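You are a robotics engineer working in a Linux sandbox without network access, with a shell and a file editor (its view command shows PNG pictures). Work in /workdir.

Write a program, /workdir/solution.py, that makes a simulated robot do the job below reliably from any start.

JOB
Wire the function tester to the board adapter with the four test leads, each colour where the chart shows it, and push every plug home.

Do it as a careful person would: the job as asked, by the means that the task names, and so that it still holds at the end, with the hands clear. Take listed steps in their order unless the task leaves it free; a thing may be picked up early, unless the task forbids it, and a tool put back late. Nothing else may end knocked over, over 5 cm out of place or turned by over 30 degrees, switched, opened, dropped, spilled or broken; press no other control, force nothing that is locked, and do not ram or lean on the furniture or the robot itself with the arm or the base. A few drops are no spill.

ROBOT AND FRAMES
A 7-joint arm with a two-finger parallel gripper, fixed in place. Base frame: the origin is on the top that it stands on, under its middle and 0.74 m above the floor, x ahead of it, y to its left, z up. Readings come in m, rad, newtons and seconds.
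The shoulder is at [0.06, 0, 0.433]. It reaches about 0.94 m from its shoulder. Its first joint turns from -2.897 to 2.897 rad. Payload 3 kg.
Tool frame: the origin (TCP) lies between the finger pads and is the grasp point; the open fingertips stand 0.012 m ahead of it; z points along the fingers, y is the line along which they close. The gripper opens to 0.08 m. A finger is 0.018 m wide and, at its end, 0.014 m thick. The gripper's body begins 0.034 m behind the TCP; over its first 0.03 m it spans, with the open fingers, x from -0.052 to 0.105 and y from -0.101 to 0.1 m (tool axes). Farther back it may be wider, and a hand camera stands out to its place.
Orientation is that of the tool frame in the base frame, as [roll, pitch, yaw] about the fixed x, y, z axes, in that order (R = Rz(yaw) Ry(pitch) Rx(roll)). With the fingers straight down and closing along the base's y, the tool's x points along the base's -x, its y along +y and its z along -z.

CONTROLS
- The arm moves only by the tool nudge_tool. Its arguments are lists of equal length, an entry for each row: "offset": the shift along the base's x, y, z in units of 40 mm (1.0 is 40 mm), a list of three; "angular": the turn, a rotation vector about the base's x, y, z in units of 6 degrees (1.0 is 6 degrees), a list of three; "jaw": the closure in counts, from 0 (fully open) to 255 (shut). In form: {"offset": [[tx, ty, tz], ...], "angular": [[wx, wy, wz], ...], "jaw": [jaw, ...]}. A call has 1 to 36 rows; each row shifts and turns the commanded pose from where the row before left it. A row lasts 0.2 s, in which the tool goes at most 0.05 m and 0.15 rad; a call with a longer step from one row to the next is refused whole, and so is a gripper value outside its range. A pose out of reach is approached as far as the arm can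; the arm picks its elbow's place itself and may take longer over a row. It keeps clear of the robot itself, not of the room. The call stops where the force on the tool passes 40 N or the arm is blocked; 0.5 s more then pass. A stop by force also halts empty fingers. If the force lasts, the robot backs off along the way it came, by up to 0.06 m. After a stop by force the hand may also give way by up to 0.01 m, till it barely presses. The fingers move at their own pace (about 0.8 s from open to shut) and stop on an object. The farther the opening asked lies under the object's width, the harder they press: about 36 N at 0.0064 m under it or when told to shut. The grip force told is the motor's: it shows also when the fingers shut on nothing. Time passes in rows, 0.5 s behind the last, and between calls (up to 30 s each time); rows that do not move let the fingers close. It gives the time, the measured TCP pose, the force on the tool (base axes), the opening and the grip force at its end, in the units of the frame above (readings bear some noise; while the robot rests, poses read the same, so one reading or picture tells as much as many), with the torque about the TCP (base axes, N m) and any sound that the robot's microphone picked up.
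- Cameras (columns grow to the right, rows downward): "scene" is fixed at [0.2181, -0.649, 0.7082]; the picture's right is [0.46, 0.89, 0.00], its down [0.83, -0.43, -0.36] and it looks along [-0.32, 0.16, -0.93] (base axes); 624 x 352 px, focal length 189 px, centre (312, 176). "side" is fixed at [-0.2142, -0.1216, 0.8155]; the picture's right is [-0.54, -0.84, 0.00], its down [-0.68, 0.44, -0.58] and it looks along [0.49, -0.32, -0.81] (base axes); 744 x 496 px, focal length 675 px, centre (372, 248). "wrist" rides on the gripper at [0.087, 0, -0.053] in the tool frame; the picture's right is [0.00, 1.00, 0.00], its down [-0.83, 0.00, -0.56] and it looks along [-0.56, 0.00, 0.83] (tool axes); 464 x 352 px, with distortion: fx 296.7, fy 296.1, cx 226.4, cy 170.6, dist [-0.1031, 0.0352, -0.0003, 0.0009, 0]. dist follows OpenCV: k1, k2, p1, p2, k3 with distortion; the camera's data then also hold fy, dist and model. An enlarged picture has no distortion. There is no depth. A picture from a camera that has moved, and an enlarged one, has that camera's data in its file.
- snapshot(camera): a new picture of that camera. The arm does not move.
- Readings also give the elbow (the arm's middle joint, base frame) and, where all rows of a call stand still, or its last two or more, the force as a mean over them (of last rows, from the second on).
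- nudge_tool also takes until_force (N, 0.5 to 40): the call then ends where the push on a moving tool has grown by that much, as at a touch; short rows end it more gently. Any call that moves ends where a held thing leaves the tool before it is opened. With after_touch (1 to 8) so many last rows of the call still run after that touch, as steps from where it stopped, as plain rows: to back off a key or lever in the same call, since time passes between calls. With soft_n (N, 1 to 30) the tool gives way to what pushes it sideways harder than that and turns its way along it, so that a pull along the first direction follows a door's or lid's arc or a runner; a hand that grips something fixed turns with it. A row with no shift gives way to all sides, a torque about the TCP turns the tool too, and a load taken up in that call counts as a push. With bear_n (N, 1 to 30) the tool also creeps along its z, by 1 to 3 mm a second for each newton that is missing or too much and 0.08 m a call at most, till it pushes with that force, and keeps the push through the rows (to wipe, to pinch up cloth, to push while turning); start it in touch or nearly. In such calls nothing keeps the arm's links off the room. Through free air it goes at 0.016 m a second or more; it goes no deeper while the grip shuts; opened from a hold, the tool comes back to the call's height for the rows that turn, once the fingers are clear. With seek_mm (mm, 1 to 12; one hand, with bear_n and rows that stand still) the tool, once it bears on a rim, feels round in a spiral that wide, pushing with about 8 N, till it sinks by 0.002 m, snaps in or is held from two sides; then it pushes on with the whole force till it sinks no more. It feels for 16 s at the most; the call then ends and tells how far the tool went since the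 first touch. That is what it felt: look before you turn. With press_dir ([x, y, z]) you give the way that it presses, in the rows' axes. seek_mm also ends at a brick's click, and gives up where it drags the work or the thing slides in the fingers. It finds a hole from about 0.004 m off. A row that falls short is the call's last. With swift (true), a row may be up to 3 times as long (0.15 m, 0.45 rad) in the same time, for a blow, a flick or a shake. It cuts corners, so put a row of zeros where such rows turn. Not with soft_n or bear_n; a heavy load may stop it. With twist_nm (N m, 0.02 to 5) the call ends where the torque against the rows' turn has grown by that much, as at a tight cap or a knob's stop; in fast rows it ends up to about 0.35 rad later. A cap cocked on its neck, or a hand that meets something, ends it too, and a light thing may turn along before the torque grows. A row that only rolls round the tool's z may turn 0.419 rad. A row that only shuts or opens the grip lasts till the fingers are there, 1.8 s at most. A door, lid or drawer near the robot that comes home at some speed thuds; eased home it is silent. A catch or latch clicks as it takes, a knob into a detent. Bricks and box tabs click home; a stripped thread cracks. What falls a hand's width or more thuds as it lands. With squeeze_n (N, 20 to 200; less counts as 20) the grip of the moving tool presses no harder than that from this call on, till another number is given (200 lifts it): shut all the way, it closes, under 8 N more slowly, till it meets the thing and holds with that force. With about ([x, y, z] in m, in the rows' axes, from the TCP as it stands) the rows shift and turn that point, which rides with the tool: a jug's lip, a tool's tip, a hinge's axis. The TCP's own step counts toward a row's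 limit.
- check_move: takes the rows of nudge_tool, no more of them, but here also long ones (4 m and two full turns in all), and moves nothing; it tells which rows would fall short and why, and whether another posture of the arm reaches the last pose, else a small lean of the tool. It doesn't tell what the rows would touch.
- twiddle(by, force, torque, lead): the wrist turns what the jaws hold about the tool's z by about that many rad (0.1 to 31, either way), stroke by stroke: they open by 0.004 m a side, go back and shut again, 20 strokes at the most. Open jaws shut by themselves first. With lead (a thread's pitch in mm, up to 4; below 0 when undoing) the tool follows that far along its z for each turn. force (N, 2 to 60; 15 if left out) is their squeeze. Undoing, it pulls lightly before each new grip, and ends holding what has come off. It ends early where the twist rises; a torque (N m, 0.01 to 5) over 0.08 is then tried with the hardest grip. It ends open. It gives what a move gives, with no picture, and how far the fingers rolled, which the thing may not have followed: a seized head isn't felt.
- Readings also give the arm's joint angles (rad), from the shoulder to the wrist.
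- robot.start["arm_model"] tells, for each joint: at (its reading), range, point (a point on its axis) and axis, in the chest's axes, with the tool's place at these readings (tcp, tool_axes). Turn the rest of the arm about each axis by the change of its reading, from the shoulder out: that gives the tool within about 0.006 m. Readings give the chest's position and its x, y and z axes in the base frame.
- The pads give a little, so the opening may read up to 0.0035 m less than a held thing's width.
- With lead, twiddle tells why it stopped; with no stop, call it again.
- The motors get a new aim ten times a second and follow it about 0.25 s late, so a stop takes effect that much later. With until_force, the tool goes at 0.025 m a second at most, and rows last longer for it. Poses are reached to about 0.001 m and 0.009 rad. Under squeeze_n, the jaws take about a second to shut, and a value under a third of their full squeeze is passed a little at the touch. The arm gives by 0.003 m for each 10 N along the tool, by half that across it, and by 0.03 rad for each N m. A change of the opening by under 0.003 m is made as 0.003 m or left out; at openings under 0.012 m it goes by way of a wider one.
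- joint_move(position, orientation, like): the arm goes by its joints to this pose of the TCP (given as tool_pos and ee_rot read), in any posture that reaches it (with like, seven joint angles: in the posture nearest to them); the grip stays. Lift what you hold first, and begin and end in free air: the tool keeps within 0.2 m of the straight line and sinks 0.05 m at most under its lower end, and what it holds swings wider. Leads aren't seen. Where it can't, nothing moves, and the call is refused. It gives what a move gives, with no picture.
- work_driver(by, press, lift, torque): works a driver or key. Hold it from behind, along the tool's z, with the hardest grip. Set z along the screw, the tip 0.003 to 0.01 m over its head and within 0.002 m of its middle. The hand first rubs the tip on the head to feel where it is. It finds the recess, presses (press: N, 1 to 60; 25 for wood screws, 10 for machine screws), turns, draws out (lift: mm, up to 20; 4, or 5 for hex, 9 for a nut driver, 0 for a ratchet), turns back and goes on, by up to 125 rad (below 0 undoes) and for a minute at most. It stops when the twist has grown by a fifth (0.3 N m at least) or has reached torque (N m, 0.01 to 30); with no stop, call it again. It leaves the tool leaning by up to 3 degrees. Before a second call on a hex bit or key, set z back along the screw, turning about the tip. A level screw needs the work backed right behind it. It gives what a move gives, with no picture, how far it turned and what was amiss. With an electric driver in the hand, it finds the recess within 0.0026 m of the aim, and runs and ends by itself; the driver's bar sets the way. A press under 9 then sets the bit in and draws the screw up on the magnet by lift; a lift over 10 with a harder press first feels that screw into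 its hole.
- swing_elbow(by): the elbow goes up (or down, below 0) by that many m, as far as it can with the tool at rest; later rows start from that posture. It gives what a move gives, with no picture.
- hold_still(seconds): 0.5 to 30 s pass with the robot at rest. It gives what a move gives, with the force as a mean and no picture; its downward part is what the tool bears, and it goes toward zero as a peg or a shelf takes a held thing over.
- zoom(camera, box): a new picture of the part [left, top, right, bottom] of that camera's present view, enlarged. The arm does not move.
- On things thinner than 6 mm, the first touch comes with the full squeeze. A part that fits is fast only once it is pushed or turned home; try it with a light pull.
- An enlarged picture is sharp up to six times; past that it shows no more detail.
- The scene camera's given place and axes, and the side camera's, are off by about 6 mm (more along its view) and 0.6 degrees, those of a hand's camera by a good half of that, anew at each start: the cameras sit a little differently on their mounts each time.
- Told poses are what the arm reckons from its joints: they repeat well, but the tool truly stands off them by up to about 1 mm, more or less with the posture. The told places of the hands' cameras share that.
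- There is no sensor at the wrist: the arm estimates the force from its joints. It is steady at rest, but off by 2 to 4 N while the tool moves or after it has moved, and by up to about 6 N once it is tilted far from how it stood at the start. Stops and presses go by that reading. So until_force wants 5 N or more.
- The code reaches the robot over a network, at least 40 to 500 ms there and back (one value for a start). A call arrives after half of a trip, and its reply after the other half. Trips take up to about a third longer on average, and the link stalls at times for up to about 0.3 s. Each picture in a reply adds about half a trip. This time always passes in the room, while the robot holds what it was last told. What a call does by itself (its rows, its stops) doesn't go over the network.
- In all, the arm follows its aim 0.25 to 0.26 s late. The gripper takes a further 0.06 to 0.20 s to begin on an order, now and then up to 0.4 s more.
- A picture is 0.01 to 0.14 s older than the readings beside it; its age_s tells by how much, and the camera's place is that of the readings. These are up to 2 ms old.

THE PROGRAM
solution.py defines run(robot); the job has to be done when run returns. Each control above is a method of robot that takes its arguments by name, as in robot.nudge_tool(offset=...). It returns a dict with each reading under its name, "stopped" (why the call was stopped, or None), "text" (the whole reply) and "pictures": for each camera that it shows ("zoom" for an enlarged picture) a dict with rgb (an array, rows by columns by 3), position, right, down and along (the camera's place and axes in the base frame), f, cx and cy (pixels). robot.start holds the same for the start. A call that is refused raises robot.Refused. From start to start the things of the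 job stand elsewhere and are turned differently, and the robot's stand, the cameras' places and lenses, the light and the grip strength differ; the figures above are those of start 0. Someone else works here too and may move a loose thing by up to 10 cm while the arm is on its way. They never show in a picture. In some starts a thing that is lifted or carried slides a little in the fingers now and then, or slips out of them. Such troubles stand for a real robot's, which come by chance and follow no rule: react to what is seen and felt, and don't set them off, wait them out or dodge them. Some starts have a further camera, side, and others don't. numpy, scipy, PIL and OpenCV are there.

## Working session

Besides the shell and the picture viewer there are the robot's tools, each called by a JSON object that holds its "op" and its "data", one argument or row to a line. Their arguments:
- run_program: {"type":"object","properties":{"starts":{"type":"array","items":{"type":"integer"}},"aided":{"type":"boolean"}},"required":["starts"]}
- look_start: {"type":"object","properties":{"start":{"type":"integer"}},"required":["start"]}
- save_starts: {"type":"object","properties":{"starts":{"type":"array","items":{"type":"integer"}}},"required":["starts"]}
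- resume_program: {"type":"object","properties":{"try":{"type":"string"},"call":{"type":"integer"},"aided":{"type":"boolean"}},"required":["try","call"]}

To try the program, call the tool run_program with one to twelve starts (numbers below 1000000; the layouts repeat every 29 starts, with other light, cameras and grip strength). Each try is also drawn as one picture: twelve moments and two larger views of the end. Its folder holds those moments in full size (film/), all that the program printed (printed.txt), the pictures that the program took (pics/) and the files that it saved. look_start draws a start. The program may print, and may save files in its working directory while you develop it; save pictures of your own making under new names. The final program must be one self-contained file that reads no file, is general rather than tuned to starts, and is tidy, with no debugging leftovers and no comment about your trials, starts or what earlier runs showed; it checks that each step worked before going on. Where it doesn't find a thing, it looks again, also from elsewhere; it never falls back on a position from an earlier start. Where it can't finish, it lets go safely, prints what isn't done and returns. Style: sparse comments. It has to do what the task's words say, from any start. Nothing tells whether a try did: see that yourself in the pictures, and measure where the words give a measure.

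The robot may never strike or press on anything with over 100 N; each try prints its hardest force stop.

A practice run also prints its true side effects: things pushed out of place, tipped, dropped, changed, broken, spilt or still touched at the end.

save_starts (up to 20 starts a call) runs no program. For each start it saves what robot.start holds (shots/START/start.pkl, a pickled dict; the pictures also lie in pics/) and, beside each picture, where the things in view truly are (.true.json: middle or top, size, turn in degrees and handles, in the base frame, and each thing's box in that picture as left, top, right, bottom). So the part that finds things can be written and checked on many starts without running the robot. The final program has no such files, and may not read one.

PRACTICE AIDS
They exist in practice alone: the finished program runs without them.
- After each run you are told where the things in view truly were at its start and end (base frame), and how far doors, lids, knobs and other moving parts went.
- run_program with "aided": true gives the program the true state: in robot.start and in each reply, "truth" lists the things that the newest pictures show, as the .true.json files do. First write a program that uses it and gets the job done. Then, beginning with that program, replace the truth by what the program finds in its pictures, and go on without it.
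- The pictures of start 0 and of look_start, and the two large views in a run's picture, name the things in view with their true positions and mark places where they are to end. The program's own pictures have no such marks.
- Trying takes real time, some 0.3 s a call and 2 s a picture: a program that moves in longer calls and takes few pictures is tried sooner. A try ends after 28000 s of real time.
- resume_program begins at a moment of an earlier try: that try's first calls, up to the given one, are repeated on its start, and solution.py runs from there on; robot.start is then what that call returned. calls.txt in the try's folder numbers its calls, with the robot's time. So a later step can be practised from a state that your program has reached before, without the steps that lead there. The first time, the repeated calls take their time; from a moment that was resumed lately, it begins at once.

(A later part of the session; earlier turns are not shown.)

```bash
cd /workdir/dev; cat p1_base.py p2_arm.py
```

```text
"""Wires the function tester to the board adapter with four test leads, as the chart shows."""
import re
from collections import Counter, namedtuple
from contextlib import suppress
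from dataclasses import dataclass
from functools import lru_cache, partial
from itertools import product

import cv2
import numpy as np
from scipy.ndimage import distance_transform_edt, map_coordinates
from scipy.optimize import least_squares, minimize
from scipy.spatial.transform import Rotation

UP = np.array([0.0, 0.0, 1.0])
COLOURS = ("red", "yellow", "blue", "black")
TINTS = {"red": (2, -1, -1), "yellow": (1, 1, -2), "blue": (-1, 0, 1), "black": (-1, -1, -1)}
SOCKET_NAMES = ("24V", "0V", "PE", "SIG", "MES", "A", "B", "C", "D", "E")

# Sizes of the things, in m. A plug's frame has its origin at the pin's tip and x along the pin.
SOCKET_PITCH, SOCKET_HEIGHT, BOX_SPACING = 0.04, 0.036, 0.27
PIN, BODY_MIDDLE, BODY_END, BOOT_END, PLUG_HALF = 0.014, 0.031, 0.048, 0.059, 0.0065
# A cable from a socket is off the bench up to HANGING before the boxes.
LEAD_LENGTH, BENCH_DEPTH, HANGING = 0.48, 0.35, 0.17

Pose = namedtuple("Pose", "p R")
Block = namedtuple("Block", "centre half axes radius", defaults=(np.eye(3), 0.0))


class GiveUp(Exception):
    pass


class Setback(Exception):
    """A step did not work; the bench is looked at anew."""


def but(items, one):
    return [item for item in items if item is not one]


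def by_cost(option):
    return option[0]


def unit(v):
    return v / np.linalg.norm(v, axis=-1, keepdims=True)


def flat(v):
    return unit(v * [1, 1, 0])


def turn(axis, angle):
    return Rotation.from_rotvec(np.multiply.outer(angle, axis)).as_matrix()


def bearing(angle):
    return np.stack([np.cos(angle), np.sin(angle), np.zeros_like(angle)], -1)


def angle_of(v):
    return np.arctan2(v[..., 1], v[..., 0])


def wrap(angle):
    return (angle + np.pi) % (2 * np.pi) - np.pi


def level(heading):
    return np.stack(np.broadcast_arrays(heading, np.cross(UP, heading), UP), -1)


def hand_axes(heading, tilt):
    """Fingers down and tilted towards the heading, with the camera trailing."""
    return level(heading) @ turn([0, 1, 0], np.pi - tilt)


def shifted(pose, by):
    return Pose(pose.p + by, pose.R)


def seen_from(frame, pose):
    return Pose((pose.p - frame.p) @ frame.R, frame.R.T @ pose.R)


def carried_by(frame, pose):
    return Pose(frame.p + frame.R @ pose.p, frame.R @ pose.R)


def tool_for(plug, held):
    """The tool's pose that puts a plug, which lies so in the tool frame, at the given pose."""
    R = plug.R @ held.R.T
    return Pose(plug.p - R @ held.p, R)


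def distance_to(block, points):
    d = np.abs((points - block.centre) @ block.axes) - block.half
    return np.linalg.norm(np.maximum(d, 0), axis=-1) + np.minimum(d.max(-1), 0) - block.radius


def corners(block):
    signs = np.array(list(product((-1, 1), repeat=3)))
    return block.centre + (signs * np.add(block.half, block.radius)) @ block.axes.T


def plug_block(plug):
    return Block(plug.p - 0.036 * plug.R[:, 0], (0.023, PLUG_HALF, PLUG_HALF), plug.R)


def apart(plug, other):
    return np.linalg.norm(plug_block(plug).centre - plug_block(other).centre)


def front_of(plug):
    return plug.p - PIN * plug.R[:, 0]


def boot_of(plug):
    return plug.p - BOOT_END * plug.R[:, 0]


def finger_room(pose, gap, blocks):
    parts = np.array([(side * (gap / 2 + y), z, r) for side in (-1, 1)
                      for y, z, r in ((0.007, 0.004, 0.009), (0.008, -0.008, 0.01), (0.013, -0.021, 0.011))])
    centres = pose.p[..., None, :] + parts[:, :2] @ np.swapaxes(pose.R, -1, -2)[..., 1:, :]
    gaps = [distance_to(block, centres) - parts[:, 2] for block in blocks]
    return np.min(gaps, (0, -1)) if gaps else np.inf


def finger_blocks(pose, gap):
    parts = ((0.007, 0.002, (0.009, 0.007, 0.010)), (0.016, -0.021, (0.011, 0.010, 0.013)))
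    return [Block(pose.p + pose.R @ [0, side * (gap / 2 + y), z], half, pose.R)
            for side in (-1, 1) for y, z, half in parts]


# ---------------------------------------------------------------- arm

STAND = [
    Block((-0.025, 0.035, 0.085), (0.175, 0.165, 0.015)),
    Block((0.015, 0.0, 0.135), (0.085, 0.06, 0.01), radius=0.035),
    Block((0.06, 0.0, 0.25), (0.0, 0.0, 0.2), radius=0.068),
    Block((0.0, 0.0, 0.0), (0.02, 0.02, 0.0), radius=0.085),
]

# Spheres (x, y, z, radius) that fill the hand, in the tool frame.
HAND = np.array(
    [(side * x, y * span, z, r) for side in (-1, 1) for y in np.linspace(-1, 1, 9)
     for x, span, z, r in ((0.010, 0.091, -0.044, 0.010), (0.015, 0.086, -0.088, 0.016))]
    + [(-0.045, y, z, 0.009) for y in (-0.01, 0.01) for z in (-0.051, -0.072)]
    + [(x, -0.065, -0.125, 0.023) for x in (-0.018, 0.018)]
    + [(0.093, 0, -0.063, 0.02), (0.055, 0, -0.082, 0.01), (0, 0.08, -0.112, 0.022),
       (0, 0, -0.14, 0.048), (0, 0, -0.2, 0.052), (0, 0, -0.25, 0.05)])


class Arm:
    """Kinematics, clearance and motion."""

    def __init__(self, robot):
        self.robot = robot
        model, chest = robot.start["arm_model"], np.array(robot.start["chest position"])
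        self.zero = np.array(model["at"])
        self.low, self.high = np.array(model["range"]).T
        self.pivots, self.axes = np.array(model["point"]) + chest, unit(np.array(model["axis"]))
        self.tool = Pose(np.array(model["tcp"]) + chest,
                         Rotation.from_matrix(np.array(model["tool_axes"]).T).as_matrix())
        self.rng = np.random.default_rng(0)
        self.obstacles = list(STAND)
        self.jaw, self.heard = 0, set()
        self.note(robot.start)

    def note(self, reply, aim=None):
        self.reply = reply
        self.pose = Pose(np.array(reply["tool_pos"]), Rotation.from_euler("xyz", reply["ee_rot"]).as_matrix())
        self.q, self.gap = np.array(reply["joint angles"]), reply["finger_gap"]
        self.heard.update(re.findall("snap|pop", "".join(re.findall("heard:.*", reply.get("text", "")))))
        kept = aim is not None and not reply["stopped"] and self.near(aim, 0.025, 0.1)
        self.aim = aim if kept else self.pose
        return kept and self.near(aim, 0.004, 0.03)

    def near(self, pose, metres, radians):
        return (np.linalg.norm(pose.p - self.pose.p) < metres
                and Rotation.from_matrix(pose.R @ self.pose.R.T).magnitude() < radians)

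    def forward(self, q):
        q = np.atleast_2d(q) - self.zero
        R, t, pivots, axes = np.tile(np.eye(3), (len(q), 1, 1)), np.zeros((len(q), 3)), [], []
        for pivot, axis, angle in zip(self.pivots, self.axes, q.T):
            pivots.append(R @ pivot + t)
            axes.append(R @ axis)
            R = R @ turn(axis, angle)
            t = pivots[-1] - R @ pivot
        return Pose(R @ self.tool.p + t, R @ self.tool.R), np.stack(pivots, 1), np.stack(axes, 1)

    def inverse(self, pose, seeds, metres_per_radian=0.3, tolerance=2e-4):
        q, solved = np.atleast_2d(seeds), [np.empty((0, 7))]
        for _ in range(30):
            tool, pivots, axes = self.forward(q)
            twist = Rotation.from_matrix(pose.R @ tool.R.transpose(0, 2, 1)).as_rotvec()
            error = np.c_[pose.p - tool.p, metres_per_radian * twist]
            J = np.concatenate([np.cross(axes, tool.p[:, None] - pivots), metres_per_radian * axes], 2)
            step = (J @ np.linalg.solve(J.transpose(0, 2, 1) @ J + 1e-4 * np.eye(6), error[..., None]))[..., 0]
            done = np.abs(error).max(1) < tolerance
            solved.append(q[done])
            q = np.clip(q + step / np.maximum(1, 2 * np.abs(step).max(1, keepdims=True)), self.low, self.high)[~done]
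            if not len(q):
                break
        return np.concatenate(solved)

    def room_for(self, centres, radii, extra=()):
        gaps = [centres[..., 2]] + [distance_to(block, centres) for block in (*self.obstacles, *extra)]
        return (np.min(gaps, 0) - radii).min(-1)

    def hand_room(self, pose, extra=()):
        centres = pose.p[..., None, :] + HAND[:, :3] @ np.swapaxes(pose.R, -1, -2)
        return self.room_for(centres, HAND[:, 3], extra)

    def link_room(self, pivots, axes):
        elbow, wrist, forearm = pivots[:, 3], pivots[:, 4], axes[:, 4]
        centres = np.stack([wrist + d * axes[:, 5] for d in (-0.05, 0.05)]
                           + [wrist - d * forearm for d in (0.1, 0.2, 0.3)]
                           + [elbow + d * axes[:, 3] for d in (-0.05, 0.05)], 1)
        shoulder = np.stack([pivots[:, 1] + d * axes[:, 1] for d in (-0.06, 0.06)], 1)
        to_shoulder = np.linalg.norm(centres[:, :, None] - shoulder[:, None], axis=-1).min((1, 2)) - 0.125
        return np.minimum(self.room_for(centres, 0.062), to_shoulder)

    def postures(self, pose, seeds):
        """Clear postures that reach the pose, and how awkward each is."""
        seeds = seeds[self.rng.integers(len(seeds), size=120)] + self.rng.normal(0, 0.3, (120, 7))
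        q = self.inverse(pose, np.r_[self.q[None], seeds, self.rng.uniform(self.low, self.high, (80, 7))])
        if not len(q):
            return q, np.empty(0)
        _, pivots, axes = self.forward(q)
        room, slack = self.link_room(pivots, axes), np.minimum(q - self.low, self.high - q).min(1)
        cost = (np.maximum(0, 1 - room / 0.05) ** 2 * 2 + np.maximum(0, 1 - slack / 0.4) ** 2 * 2
                + 4 * (pivots[:, 3, 2].max() - pivots[:, 3, 2]) + 0.4 * np.maximum(0, np.abs(q[:, 4]) - 1.3) ** 2
                + 0.3 * np.maximum(0, np.abs(q[:, 2]) - 1.0) ** 2)
        usable = (room > 0.005) & (slack > 0.05)
        return q[usable], cost[usable]

    def route(self, poses, holding=False):
        """The easiest unbroken chain of postures through the poses, and its cost."""
        last, total, layers = self.q[None], np.zeros(1), []
        for pose in poses:
            q, cost = self.postures(pose, last)
            if not len(q):
                return None, np.inf
            step = np.linalg.norm(q[:, None] - last, axis=2)
            edges = total + (np.where(step < 1.3, step ** 2, np.inf) if layers or holding else 0.15 * step)
            keep = np.isfinite(edges.min(1))
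            if not keep.any():
                return None, np.inf
            layers.append((q[keep], edges.argmin(1)[keep]))
            last, total = q[keep], (edges.min(1) + cost)[keep]
        chain, index = [], total.argmin()
        for q, previous in layers[::-1]:
            chain.insert(0, q[index])
            index = previous[index]
        return chain, total.min()

    def clear_between(self, a, b, stray=0.15):
        steps = np.linspace(0, 1, 8 + int(10 * np.abs(b - a).max()))[:, None]
        tool, pivots, axes = self.forward(a + steps * (b - a))
        tips = self.room_for(tool.p[:, None] + tool.R[:, :, 1][:, None] * [[-0.5], [0.5]] * self.gap, 0.025)
        for room, wanted in ((self.hand_room(tool), 0.025), (self.link_room(pivots, axes), 0.025), (tips, 0.04)):
            if room.min() < min(wanted, room[0], room[-1]) - 0.004:
                return False
        line = tool.p[0] + steps * (tool.p[-1] - tool.p[0])
        return np.linalg.norm(tool.p - line, axis=1).max() < stray

    def to_posture(self, q):
        tool = self.forward(q)[0]
        pose = Pose(tool.p[0], tool.R[0])
        try:
            reply = self.robot.joint_move(position=pose.p.tolist(), like=q.tolist(),
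                                          orientation=Rotation.from_matrix(pose.R).as_euler("xyz").tolist())
        except self.robot.Refused:
            return False
        return self.note(reply, pose)

    def raised(self, q, by):
        tool = self.forward(q)[0]
        outwards = flat(tool.p[0] - self.pivots[0])
        return list(self.inverse(Pose(tool.p[0] + by * (UP + 0.4 * outwards), tool.R[0]), q, 0.02, 0.01))

    def reach(self, goal):
        """Takes the empty hand to a posture, by a higher way where the direct one is not clear or refused."""
        for attempt in range(3):
            ways = [[]]
            for by in (0.06, 0.13, 0.22):
                first, second = self.raised(self.q, by), self.raised(goal, by)
                ways += [second, first, first + second]
                if first and second:
                    ways += [first + [via] + second for via in self.raised((first[0] + second[0]) / 2, by)]
            chains = ([self.q, *way, goal] for way in ways)
            chain = next((c for c in chains if all(map(self.clear_between, c, c[1:]))), None)
            if chain is None:
                higher = shifted(self.pose, 0.06 * UP)
                if self.pose.p[2] < 0.16 and self.hand_room(higher) > 0.015 and self.slide(higher):
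                    continue
                return False
            steps = [a + t * (b - a) for a, b in zip(chain, chain[1:]) for t in np.linspace(0, 1, 2 + 2 * attempt)[1:]]
            if all(self.to_posture(q) for q in steps):
                return True
        return False

    def travel(self, options):
        """Goes to the first of these poses that is easily reached, else to the least awkward."""
        awkward = []
        for pose in options:
            if self.hand_room(pose) < 0.015:
                continue
            chain, cost = self.route([pose])
            if cost < 1.5 and self.reach(chain[0]):
                return True
            if chain:
                awkward.append((cost, chain[0]))
        return any(self.reach(q) for _, q in sorted(awkward, key=by_cost)[:4])

    def rows(self, pose, step):
        shift, twist = pose.p - self.aim.p, Rotation.from_matrix(pose.R @ self.aim.R.T).as_rotvec()
        count = int(np.clip(np.ceil(max(np.linalg.norm(shift) / step, np.linalg.norm(twist) / 0.08)), 1, 36))
        return dict(offset=[(shift / count / 0.04).tolist()] * count, jaw=[self.jaw] * count,
                    angular=[(twist / count / np.radians(6)).tolist()] * count)

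    def can_slide(self, pose):
        return "fall short" not in self.robot.check_move(**self.rows(pose, 0.02))["text"]

    def slide(self, pose, step=0.015, **guards):
        """A straight move of the tool."""
        return self.note(self.robot.nudge_tool(**self.rows(pose, step), **guards), pose)

    def set_gap(self, gap):
        self.jaw = int(round(255 * (1 - gap / 0.08)))
        self.note(self.robot.nudge_tool(offset=[[0, 0, 0]], angular=[[0, 0, 0]], jaw=[self.jaw]), self.aim)

    def feel(self, **manner):
        self.note(self.robot.nudge_tool(offset=[[0, 0, 0]] * 5, angular=[[0, 0, 0]] * 5, jaw=[self.jaw] * 5, **manner))

    def settle(self):
        self.note(self.robot.hold_still(seconds=0.5), self.aim)
```

```bash
cd /workdir/dev; cat p3_view.py p4_leads.py
```

```text
# ---------------------------------------------------------------- pictures

class View:
    """A picture and its camera; `fix` corrects the camera's place and turn, in its own axes."""

    def __init__(self, picture, fix=np.zeros(6)):
        self.picture, self.rgb = picture, picture["rgb"]
        told = np.stack([picture["right"], picture["down"], picture["along"]], 1)
        self.eye = picture["position"] + told @ fix[:3]
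        self.axes = told @ Rotation.from_rotvec(fix[3:]).as_matrix()
        self.f, self.centre = picture["f"], np.array([picture["cx"], picture["cy"]]) - 0.5

    def project(self, points):
        local = (points - self.eye) @ self.axes
        return self.centre + self.f * local[..., :2] / np.maximum(local[..., 2:], 0.01)

    def onto(self, pixels, point, normal=UP):
        """Where the pixels' rays meet a plane."""
        rays = ((pixels - self.centre) / self.f) @ self.axes[:, :2].T + self.axes[:, 2]
        return self.eye + rays * ((point - self.eye) @ normal / (rays @ normal))[..., None]

    def metres_per_pixel(self, points):
        return (points - self.eye) @ self.axes[:, 2] / self.f

    def warp(self, image, points):
        pixels = self.project(points).astype(np.float32)
        return cv2.remap(image, pixels[..., 0], pixels[..., 1], cv2.INTER_LINEAR)

    def cover(self, solids):
        """Mask of the pixels that these convex sets of points cover."""
        mask = np.zeros(self.rgb.shape[:2], np.uint8)
        for points in solids:
            cv2.fillConvexPoly(mask, cv2.convexHull(np.round(self.project(points)).astype(np.int32)), 1)
        return mask


def sample(image, pixels):
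    return map_coordinates(image, [pixels[..., 1], pixels[..., 0]], order=1, mode="nearest")


def disc(size):
    size = int(size) // 2 * 2 + 1
    return cv2.getStructuringElement(cv2.MORPH_ELLIPSE, (size, size))


def stroke(vector):
    half = np.round(vector / 2).astype(int)
    middle = np.abs(half)
    return cv2.line(np.zeros(2 * middle[::-1] + 1, np.uint8), (middle - half).tolist(), (middle + half).tolist(), 1)


def find_boards(view):
    """Green patches as large as the circuit board on the adapter: (misfit, centre, long axis)."""
    hue, saturation, value = cv2.split(cv2.cvtColor(cv2.GaussianBlur(view.rgb, (0, 0), 0.8), cv2.COLOR_RGB2HSV))
    green = ((hue > 62) & (hue < 90) & (saturation > 110) & (value > 35)).astype(np.uint8)
    count, labels = cv2.connectedComponents(cv2.morphologyEx(green, cv2.MORPH_CLOSE, disc(5)))
    boards = []
    for label in range(1, count):
        pixels = np.argwhere(labels == label)[:, ::-1]
        if len(pixels) < 40:
            continue
        points = view.onto(pixels, 0.08 * UP)
        centre, (length, width), angle = cv2.minAreaRect(points[:, :2].astype(np.float32))
        if length < width:
            length, width, angle = width, length, angle + 90
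        misfit = abs(length - 0.124) + abs(width - 0.084)
        if misfit < 0.08 and np.hypot(*centre) < 1.0 and view.metres_per_pixel(points).min() > 0:
            boards.append((misfit, np.array([*centre, 0.08]), bearing(np.radians(angle))))
    return boards


def back_of(view, centre, axis):
    """The direction from the board to the chart, if the board's orange relay bears it out; else None."""
    back = np.cross(UP, axis)
    strip = np.linspace(-0.1, 0.1, 40)[:, None, None] * axis - 0.04 * UP
    ranges = np.linspace(0.08, 0.16, 20)[:, None] * back
    light = [np.percentile(view.warp(view.rgb[..., 0], centre + strip + side * ranges), 75) for side in (1, -1)]
    side = 1 if light[0] > light[1] else -1
    grid = np.mgrid[-0.05:0.05:0.001, -0.035:0.035:0.001].T
    board = view.warp(view.rgb, centre + 0.012 * UP + grid @ np.array([axis, back]))
    orange = cv2.inRange(cv2.cvtColor(board, cv2.COLOR_RGB2HSV), (9, 150, 60), (22, 255, 255)) > 0
    return side * back if orange.sum() > 40 and side * np.median(grid[orange][:, 0]) < 0 else None


def round_patches(view, light):
    red = cv2.GaussianBlur(view.rgb[..., 0], (0, 0), 0.6)
    found = []
    for threshold in (25, 35, 50, 70, 95, 125, 160):
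        mask = (red > threshold) == light
        for outline in cv2.findContours(mask.astype(np.uint8), cv2.RETR_LIST, cv2.CHAIN_APPROX_NONE)[0]:
            if 16 < len(outline) < 400:
                centre, (short, long), _ = cv2.fitEllipse(outline)
                if 0.93 < cv2.contourArea(outline) / (np.pi * short * long / 4 + 1e-9) < 1.05:
                    point = view.onto(np.array(centre), SOCKET_HEIGHT * UP)
                    if 0.014 < (long + 1) * view.metres_per_pixel(point) < 0.025:
                        found.append(point)
    return np.reshape(found, (-1, 3))


def disc_centre(view, point, inward, light):
    """Fits a circle to the rim of the printed disc round a socket; gives its centre's pixel."""
    along, angles = np.cross(inward, UP), np.linspace(0, 2 * np.pi, 48, endpoint=False)
    spokes, radii = np.outer(np.cos(angles), along) + np.outer(np.sin(angles), UP), np.arange(0.006, 0.012, 1e-4)
    design, red = np.c_[np.cos(angles), np.sin(angles), np.ones(48)], view.rgb[..., 0].astype(float)
    for _ in range(3):
        profile = sample(red, view.project(point + radii[:, None] * spokes[:, None]))
        edge = np.maximum(0, np.gradient(profile, axis=1) * (-1 if light else 1)) ** 2 + 1e-9
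        rim = edge @ radii / edge.sum(1)
        a, b, _ = least_squares(lambda x: design @ x - rim, [0, 0, 0.009], loss="cauchy", f_scale=2e-4).x
        point = point + a * along + b * UP
    return view.project(point)


def find_sockets(view, middle, inward, light):
    """Pixels of a box's five sockets, from left to right, or None."""
    along, points = np.cross(inward, UP), round_patches(view, light)
    points = points[np.linalg.norm(points - middle, axis=1) < 0.15]
    best, row = 0.004, None
    for a, b in product(points, repeat=2):
        if abs((b - a) @ along - 4 * SOCKET_PITCH) < 0.012:
            apart = np.linalg.norm(np.linspace(a, b, 5)[:, None] - points, axis=2)
            misfit = apart.min(1).max() + 0.1 * abs(np.linalg.norm(b - a) - 4 * SOCKET_PITCH)
            if misfit < best:
                best, row = misfit, points[apart.argmin(1)]
    return None if row is None else np.array([disc_centre(view, point, inward, light) for point in row])


def socket_row(x, y, angle, height):
    return np.array([x, y, height]) + np.outer(np.arange(-2, 3) * SOCKET_PITCH, np.cross(bearing(angle), UP))


def adjust(sightings, rows):
    """Fits both socket rows and the hand camera's mounting error to all sightings."""
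    def residuals(x):
        errors = []
        for picture, box, pixels in sightings:
            view, points = View(picture, x[8:]), socket_row(*x[4 * box:4 * box + 4])
            errors.append((view.project(points) - pixels) * view.metres_per_pixel(points)[:, None] / 3e-4)
        return np.r_[np.ravel(errors), (x[[3, 7]] - SOCKET_HEIGHT) / 3e-4, x[8:11] / 0.005, x[11:] / 0.008]

    fit = least_squares(residuals, np.r_[np.ravel(rows), np.zeros(6)], x_scale=1e-3, loss="soft_l1")
    return fit.x[:8].reshape(2, 4), fit.x[8:], 3e-4 * np.median(np.abs(fit.fun))


def surroundings(rgb, window, ignore=None):
    """The picture with small things taken out."""
    if ignore is not None and not ignore.all():
        rgb = rgb[tuple(distance_transform_edt(ignore, return_distances=False, return_indices=True))]
    return cv2.medianBlur(np.ascontiguousarray(rgb), min(int(window) // 2 * 2 + 1, 201)).astype(np.float32)


def colour_evidence(rgb, ground):
    """How much each pixel, set against the ground, looks like each lead colour; a lead gives 1 or more."""
    r, g, b = cv2.split(np.log((rgb + np.float32(8)) / (ground + 8)))
    red, yellow, blue = r - np.maximum(g, b), np.minimum(r, g) - b, (b - (r + g) / 2) / 0.75
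    black = -np.max([r, g, b], 0) / 0.9 - np.maximum(0, np.max([red, yellow, blue], 0) - 0.3)
    # Black with a sheen is no darker than a shadow, but greyer than the bluish mat.
    sheen = (r + g + b < -0.3) & (cv2.dilate(np.maximum(red, yellow), disc(5)) < 0.45)
    return np.maximum(0, np.dstack([red, yellow, blue, black + 4 * sheen * np.clip(r - (g + b) / 2 - 0.02, 0, 0.15)]))


def plane_points(corner, right, down, width, height):
    """A grid of millimetres."""
    rows, columns = np.mgrid[:height, :width][..., None] / 1000
    return corner + columns * right + rows * down


def read_chart(view, centre, along, upward):
    """The colour of each used socket, from the chart's row of dots, or None."""
    image = view.warp(view.rgb, plane_points(centre - 0.28 * along + 0.16 * upward, along, -upward, 560, 320))
    dots, colours = [], []
    for colour, layer in zip(COLOURS, cv2.split(colour_evidence(image, surroundings(image, 51)))):
        blobs = cv2.morphologyEx((layer > 0.5).astype(np.uint8), cv2.MORPH_OPEN, disc(9))
        _, _, stats, centres = cv2.connectedComponentsWithStats(blobs)
        for area, spot in zip(stats[1:, cv2.CC_STAT_AREA], centres[1:]):
            if area < 500:
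                dots.append(spot)
                colours.append(colour)
    grey, slots = cv2.GaussianBlur(image.mean(2), (0, 0), 2), np.r_[0:5, 5.73:10]
    best, wiring = 0, None
    for (a, b), first, last in product(product(dots, repeat=2), (0, 1), (8, 9)):
        pitch = (b - a) / (slots[last] - slots[first])
        if not (22 < pitch[0] < 55 and abs(pitch[1]) < 0.3 * pitch[0]):
            continue
        spots = a + np.outer(slots - slots[first], pitch)
        apart = np.linalg.norm(spots[:, None] - dots, axis=2)
        used = apart.min(1) < 0.22 * pitch[0]
        found = {int(k): colours[apart[k].argmin()] for k in np.flatnonzero(used)}
        if sorted((colour, k // 5) for k, colour in found.items()) == sorted(product(COLOURS, (0, 1))):
            whiteness = sample(grey, spots[~used]).min()
            if whiteness > best:
                best, wiring = whiteness, found
    return wiring


def patch(xs, ys):
    return np.array([(x, y, 0) for x in xs for y in ys]) / 1000


# Points of a plug seen from above: those that should show its colour, and those that should not.
BODY, SPINE = patch(range(-45, -16, 2), (-4, 0, 4)), patch(range(-42, -19, 2), (0,))
OUTLINE = [(patch(range(-45, -16, 2), (-4, 4)), 1.0), (patch(range(-70, -49, 2), (0,)), 0.5),
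           (patch(range(-10, -1, 2), (-4, 0, 4)), -0.4), (patch(range(-60, -52, 2), (-7, 7)), -0.25),
           (patch(range(-46, -15, 5), (-11, 11)), -0.35)]


class Bench:
    """A map of the lead colours before the boxes, in millimetres; `hanging` are those with a plug in a socket."""

    def __init__(self, origin, inward, hanging):
        along = np.cross(inward, UP)
        self.corner = origin - 0.55 * along + 0.15 * inward + PLUG_HALF * UP
        self.axes, self.hanging = np.stack([along, -inward], 1), hanging
        self.points = plane_points(self.corner, along, -inward, 1100, 600)
        self.layers, self.range = np.zeros((600, 1100, 4), np.float32), np.full((600, 1100), np.inf)
        self.ahead = (origin - self.points) @ inward
        self.usable = (self.ahead > -0.07) & (self.ahead < BENCH_DEPTH)
        self.anything = self.tall = self.layers.max(2)
        self.pins = np.empty((0, 3))

    def add(self, view, screens):
        hidden = cv2.dilate(view.cover(corners(block) for block in screens), disc(7))
        distance = np.linalg.norm(self.points - view.eye, axis=2)
        nearer = (view.warp(255 - 255 * hidden, self.points) == 255) & (distance < self.range)
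        ground = surroundings(view.rgb, 0.06 * view.f / view.eye[2], hidden)
        evidence = np.minimum(1, colour_evidence(view.rgb, ground))
        evidence[..., :3] *= np.minimum(1, 2 - 2 * evidence[..., 3:])  # the hue of black is mere grain
        self.layers[nearer], self.range[nearer] = view.warp(evidence, self.points)[nearer], distance[nearer]
        self.anything = cv2.morphologyEx(self.layers.max(2), cv2.MORPH_CLOSE, disc(5))
        self.tall = np.max([cv2.morphologyEx(self.anything, cv2.MORPH_OPEN, disc(9)),
                            *(self.layer(colour) * (self.ahead < HANGING) for colour in self.hanging)], 0)

    def layer(self, colour):
        return self.layers[..., COLOURS.index(colour)]

    def at(self, layer, points):
        return sample(layer, (points - self.corner) @ self.axes * 1000)

    def under(self, layer, pose, points):
        """The layer's values at points given in the frame of one or many poses."""
        return self.at(layer, pose.p[..., None, :] + points @ np.swapaxes(pose.R, -1, -2))

    def spots(self, colour):
        alone = (self.layer(colour) > 0.7) & (cv2.dilate(self.others(colour), disc(13)) < 0.7)
        return self.points[::2, ::2][(alone & self.usable)[::2, ::2]]

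    def others(self, colour):
        """The lead colours but this one; black counts less, as shadows pass for it."""
        weights = [0 if other == colour else 0.65 if other == "black" else 1 for other in COLOURS]
        return np.max([weight * self.layer(other) for weight, other in zip(weights, COLOURS)], 0)

    def plugs(self, colour, count):
        layer = np.minimum(1, self.layer(colour) * (1 if colour == "black" else 1.5))  # glare weakens a colour
        layer_or_cover = np.maximum(layer, 0.6 * self.others(colour))
        solid = cv2.morphologyEx(self.anything, cv2.MORPH_CLOSE, disc(7))
        core = (cv2.blur(layer, (13, 21)) > 0.15) & (cv2.erode(solid, disc(7)) > 0.4) & self.usable
        spots = self.points[::2, ::2][core[::2, ::2]][:4000]
        headings = bearing(np.radians(np.arange(0, 360, 5)))
        poses = Pose(spots[:, None] + BODY_MIDDLE * headings, level(headings))
        score = sum(weight * self.under(layer_or_cover if weight > 0 else layer, poses, points).mean(-1)
                    for points, weight in OUTLINE)
        score += 0.5 * self.under(cv2.erode(layer_or_cover, disc(7)), poses, SPINE).mean(-1)
        score[(self.under(solid, poses, BODY) > 0.4).mean(-1) < 0.85] = 0
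        score[self.under(layer, poses, BODY).mean(-1) < 0.35] = 0
        found = []
        while len(found) < count and score.size and score.max() > 0.85:
            i, k = np.unravel_index(score.argmax(), score.shape)
            found.append(Pose(poses.p[i, k], poses.R[k]))
            score[distance_to(plug_block(found[-1]), spots) < 0.003] = 0
        return found

    def cable(self, colour, plug):
        """Points a centimetre apart along the cable, from the plug's boot on."""
        path, angle = [boot_of(plug)], angle_of(-plug.R[:, 0])
        bends, ahead = np.linspace(-0.6, 0.6, 25), np.arange(0.004, 0.021, 0.002)[:, None]
        while len(path) < LEAD_LENGTH / 0.01:
            for gap in (0, 0.015, 0.03):
                rays = path[-1] + bearing(angle + bends)[:, None] * (gap + ahead)
                support = self.at(self.layer(colour), rays).mean(1) - 0.15 * np.abs(bends) - 12 * gap
                if support.max() > 0.2:
                    break
            else:
                break
            angle += bends[support.argmax()]
            path.append(path[-1] + 0.01 * bearing(angle))

    def crossings(self, colour, plugs):
        """For each other colour, the places where that lead lies on top of the cable of these plugs."""
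        trace = np.concatenate([spaced(self.cable(colour, plug)[:48 // len(plugs)], 0.001) for plug in plugs])
        own = self.at(cv2.dilate(self.layer(colour), disc(3)), trace)
        return {other: trace[self.at(self.layer(other), trace) > own + 0.3] for other in COLOURS if other != colour}

    def far_end(self, colour, plug):
        """Where the other plug of this plug's lead should lie, going by the cable; None if that is not seen."""
        spots = self.spots(colour)
        if len(spots):
            start = spots[np.linalg.norm(spots - boot_of(plug) + 0.02 * plug.R[:, 0], axis=1).argmin()]
            cable = self.cable(colour, shifted(plug, start - boot_of(plug)))
            if len(cable) > 12:
                heading = flat(cable[-3] - cable[-7])
                return Pose(cable[-5] + BOOT_END * heading, level(heading))
        return None

    def clearances(self, colour, piece):
        """Maps of the distance to other leads and to anything tall, once this piece of a lead has gone."""
        pixels = np.round((piece - self.corner) @ self.axes * 1000).astype(np.int32)
        gone = cv2.polylines(np.zeros(self.tall.shape, np.uint8), [pixels], False, 1, 23) > (self.others(colour) > 0.6)
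        return [distance_transform_edt((layer < 0.6) | gone) / 1000 for layer in (self.others(colour), self.tall)]


PLUG_BODY = np.concatenate([corners(Block((-BODY_MIDDLE, 0, 0), (BODY_END - BODY_MIDDLE, PLUG_HALF, PLUG_HALF) - bevel))
                            for bevel in 0.002 * (1 - np.eye(3))])


def fit_plug(view, colour, guess, spread, screens, nearby=(), roll=0.0, grazing=False):
    """Fits the silhouette of the plug's body; `spread` is the doubt in its own x, y, z, roll, pitch and yaw.

    Gives the pose and how much of the silhouette shows the plug's colour."""
    hidden, pixel = view.cover(map(corners, screens)), view.metres_per_pixel(plug_block(guess).centre)
    ignore = view.cover(corners(block._replace(radius=0.003)) for block in (*screens, *nearby, plug_block(guess)))
    ground = surroundings(view.rgb, 0.04 / pixel, ignore)
    light = ground.mean(2, keepdims=True)
    tint = np.median(ground / (light + 1), (0, 1))
    evidence = colour_evidence(view.rgb, np.maximum(light, np.median(light)) * tint)[..., COLOURS.index(colour)]
    if grazing and colour == "blue":  # the sheen leaves only a trace of this colour
        evidence = np.maximum(evidence, 5 * cv2.erode(evidence, disc(5)))
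    across = np.subtract(*view.project(plug_block(guess).centre + np.outer((0.001, 0), guess.R[:, 1])))
    for operation, millimetres in ((cv2.MORPH_CLOSE, 3), (cv2.MORPH_OPEN, 9)):
        evidence = cv2.morphologyEx(evidence, operation, stroke(millimetres * across))
    free, spread = np.flatnonzero(spread), np.array(spread, float)

    def moved(x):
        change = np.zeros(6)
        change[free] = x * spread[free]
        R = guess.R @ Rotation.from_rotvec(change[3:]).as_matrix()
        return Pose(guess.p + guess.R @ change[:3] + BODY_MIDDLE * (R[:, 0] - guess.R[:, 0]), R)

    def silhouette(x):
        plug = moved(x)
        return view.cover([plug.p + PLUG_BODY @ (plug.R @ turn([1, 0, 0], roll)).T])

    def misfit(x):
        return 0.003 * x @ x - np.vdot(weight, silhouette(x)) / expected.sum()

    expected = silhouette(np.zeros(len(free))) > hidden
    if not expected.any():
        return guess, 0.0
    evidence = np.minimum(1, evidence / np.clip(np.median(evidence[expected]), 0.7, 1.5 if colour == "black" else 1))
    weight = (2 * evidence - 1) * (1 - hidden)
    x = min(np.random.default_rng(0).normal(size=(200, len(free))), key=misfit)
    for size in (1.0, -0.5, 0.2):
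        simplex = np.r_[[x], x + size * np.eye(len(x))]
        x = minimize(misfit, x, method="Nelder-Mead", options=dict(initial_simplex=simplex, xatol=0.02, maxfev=200)).x
    shown = silhouette(x) * (1 - hidden)
    return moved(x), np.vdot(evidence, shown) / max(shown.sum(), 0.3 * expected.sum())


def pin_depth(view, colour, socket, entry):
    """How deep a plug's pin is in a socket, going by the edges at both ends of the plug's body."""
    step, reach = 2e-4, 8
    xs, ys = np.arange(-0.054, 0.005, step), np.linspace(-0.005, 0.005, 11)
    strip = socket + 0.0035 * UP + xs[:, None, None] * entry + ys[:, None] * np.cross(UP, entry)
    profile = view.warp(view.rgb, strip).mean(1) @ TINTS[colour]
    rise = np.convolve(profile, np.sign(np.arange(reach, -reach - 1, -1)), "valid")
    length = round((BODY_END - PIN) / step)
    return PIN + xs[reach + length + np.argmax(np.maximum(0, rise[:-length]) * -rise[length:])]


def dragged(chain, shifts, turns):
    """How a lead comes to lie when a hand moves its first link; its last link is a plug.

    `shifts` (step, case, xyz) and `turns` (step, case) count from the start. In each step the lead slides and
    bends as little as it can."""
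    points = chain[:, 0] + 1j * chain[:, 1]
    lengths, count = np.abs(np.diff(points)), len(chain) - 1
    start, first = points[0], np.angle(points[1] - points[0])
    angles, points = np.tile(np.unwrap(np.angle(np.diff(points))), (shifts.shape[1], 1)), points[1:]
    friction, stiffness = np.r_[np.ones(count - 2), 4, 4], np.r_[np.ones(count - 2), 20] * 3
    bends, outer = np.diff(np.eye(count), axis=0), np.maximum.outer(range(count), range(count))
    for hand, twist in zip(start + shifts[..., :1] + 1j * shifts[..., 1:2], turns):
        before, bent = points, angles @ bends.T
        angles[:, 0] = first + twist
        for _ in range(6):
            links = lengths * np.exp(1j * angles)
            slid, bending = hand + links.cumsum(1) - before, angles @ bends.T - bent
            grip, resistance = friction / (np.abs(slid) + 0.0005), stiffness / np.sqrt(np.abs(bending) + 0.01)
            grips, pulls = (np.cumsum(terms[:, ::-1], 1)[:, ::-1] for terms in (grip, grip * slid))
            slope = (links.conj() * pulls).imag + (resistance * bending) @ bends
            curve = ((links[:, :, None] * links[:, None].conj()).real * grips[:, outer]
                     + bends.T @ (resistance[..., None] * bends))
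            angles[:, 1:] -= np.linalg.solve(curve[:, 1:, 1:], slope[:, 1:, None])[..., 0]
        points = hand + np.cumsum(lengths * np.exp(1j * angles), 1)
    chains = np.stack([points.real, points.imag, np.full(points.shape, PLUG_HALF)], -1)
    heading = bearing(angles[:, -1])
    return chains, Pose(chains[:, -1] + PIN * heading, level(heading))


def spaced(points, step):
    run = np.r_[0, np.linalg.norm(np.diff(points, axis=0), axis=1).cumsum()]
    marks = np.linspace(0, run[-1], max(2, round(run[-1] / step) + 1))
    return np.stack([np.interp(marks, run, column) for column in points.T], 1)
```

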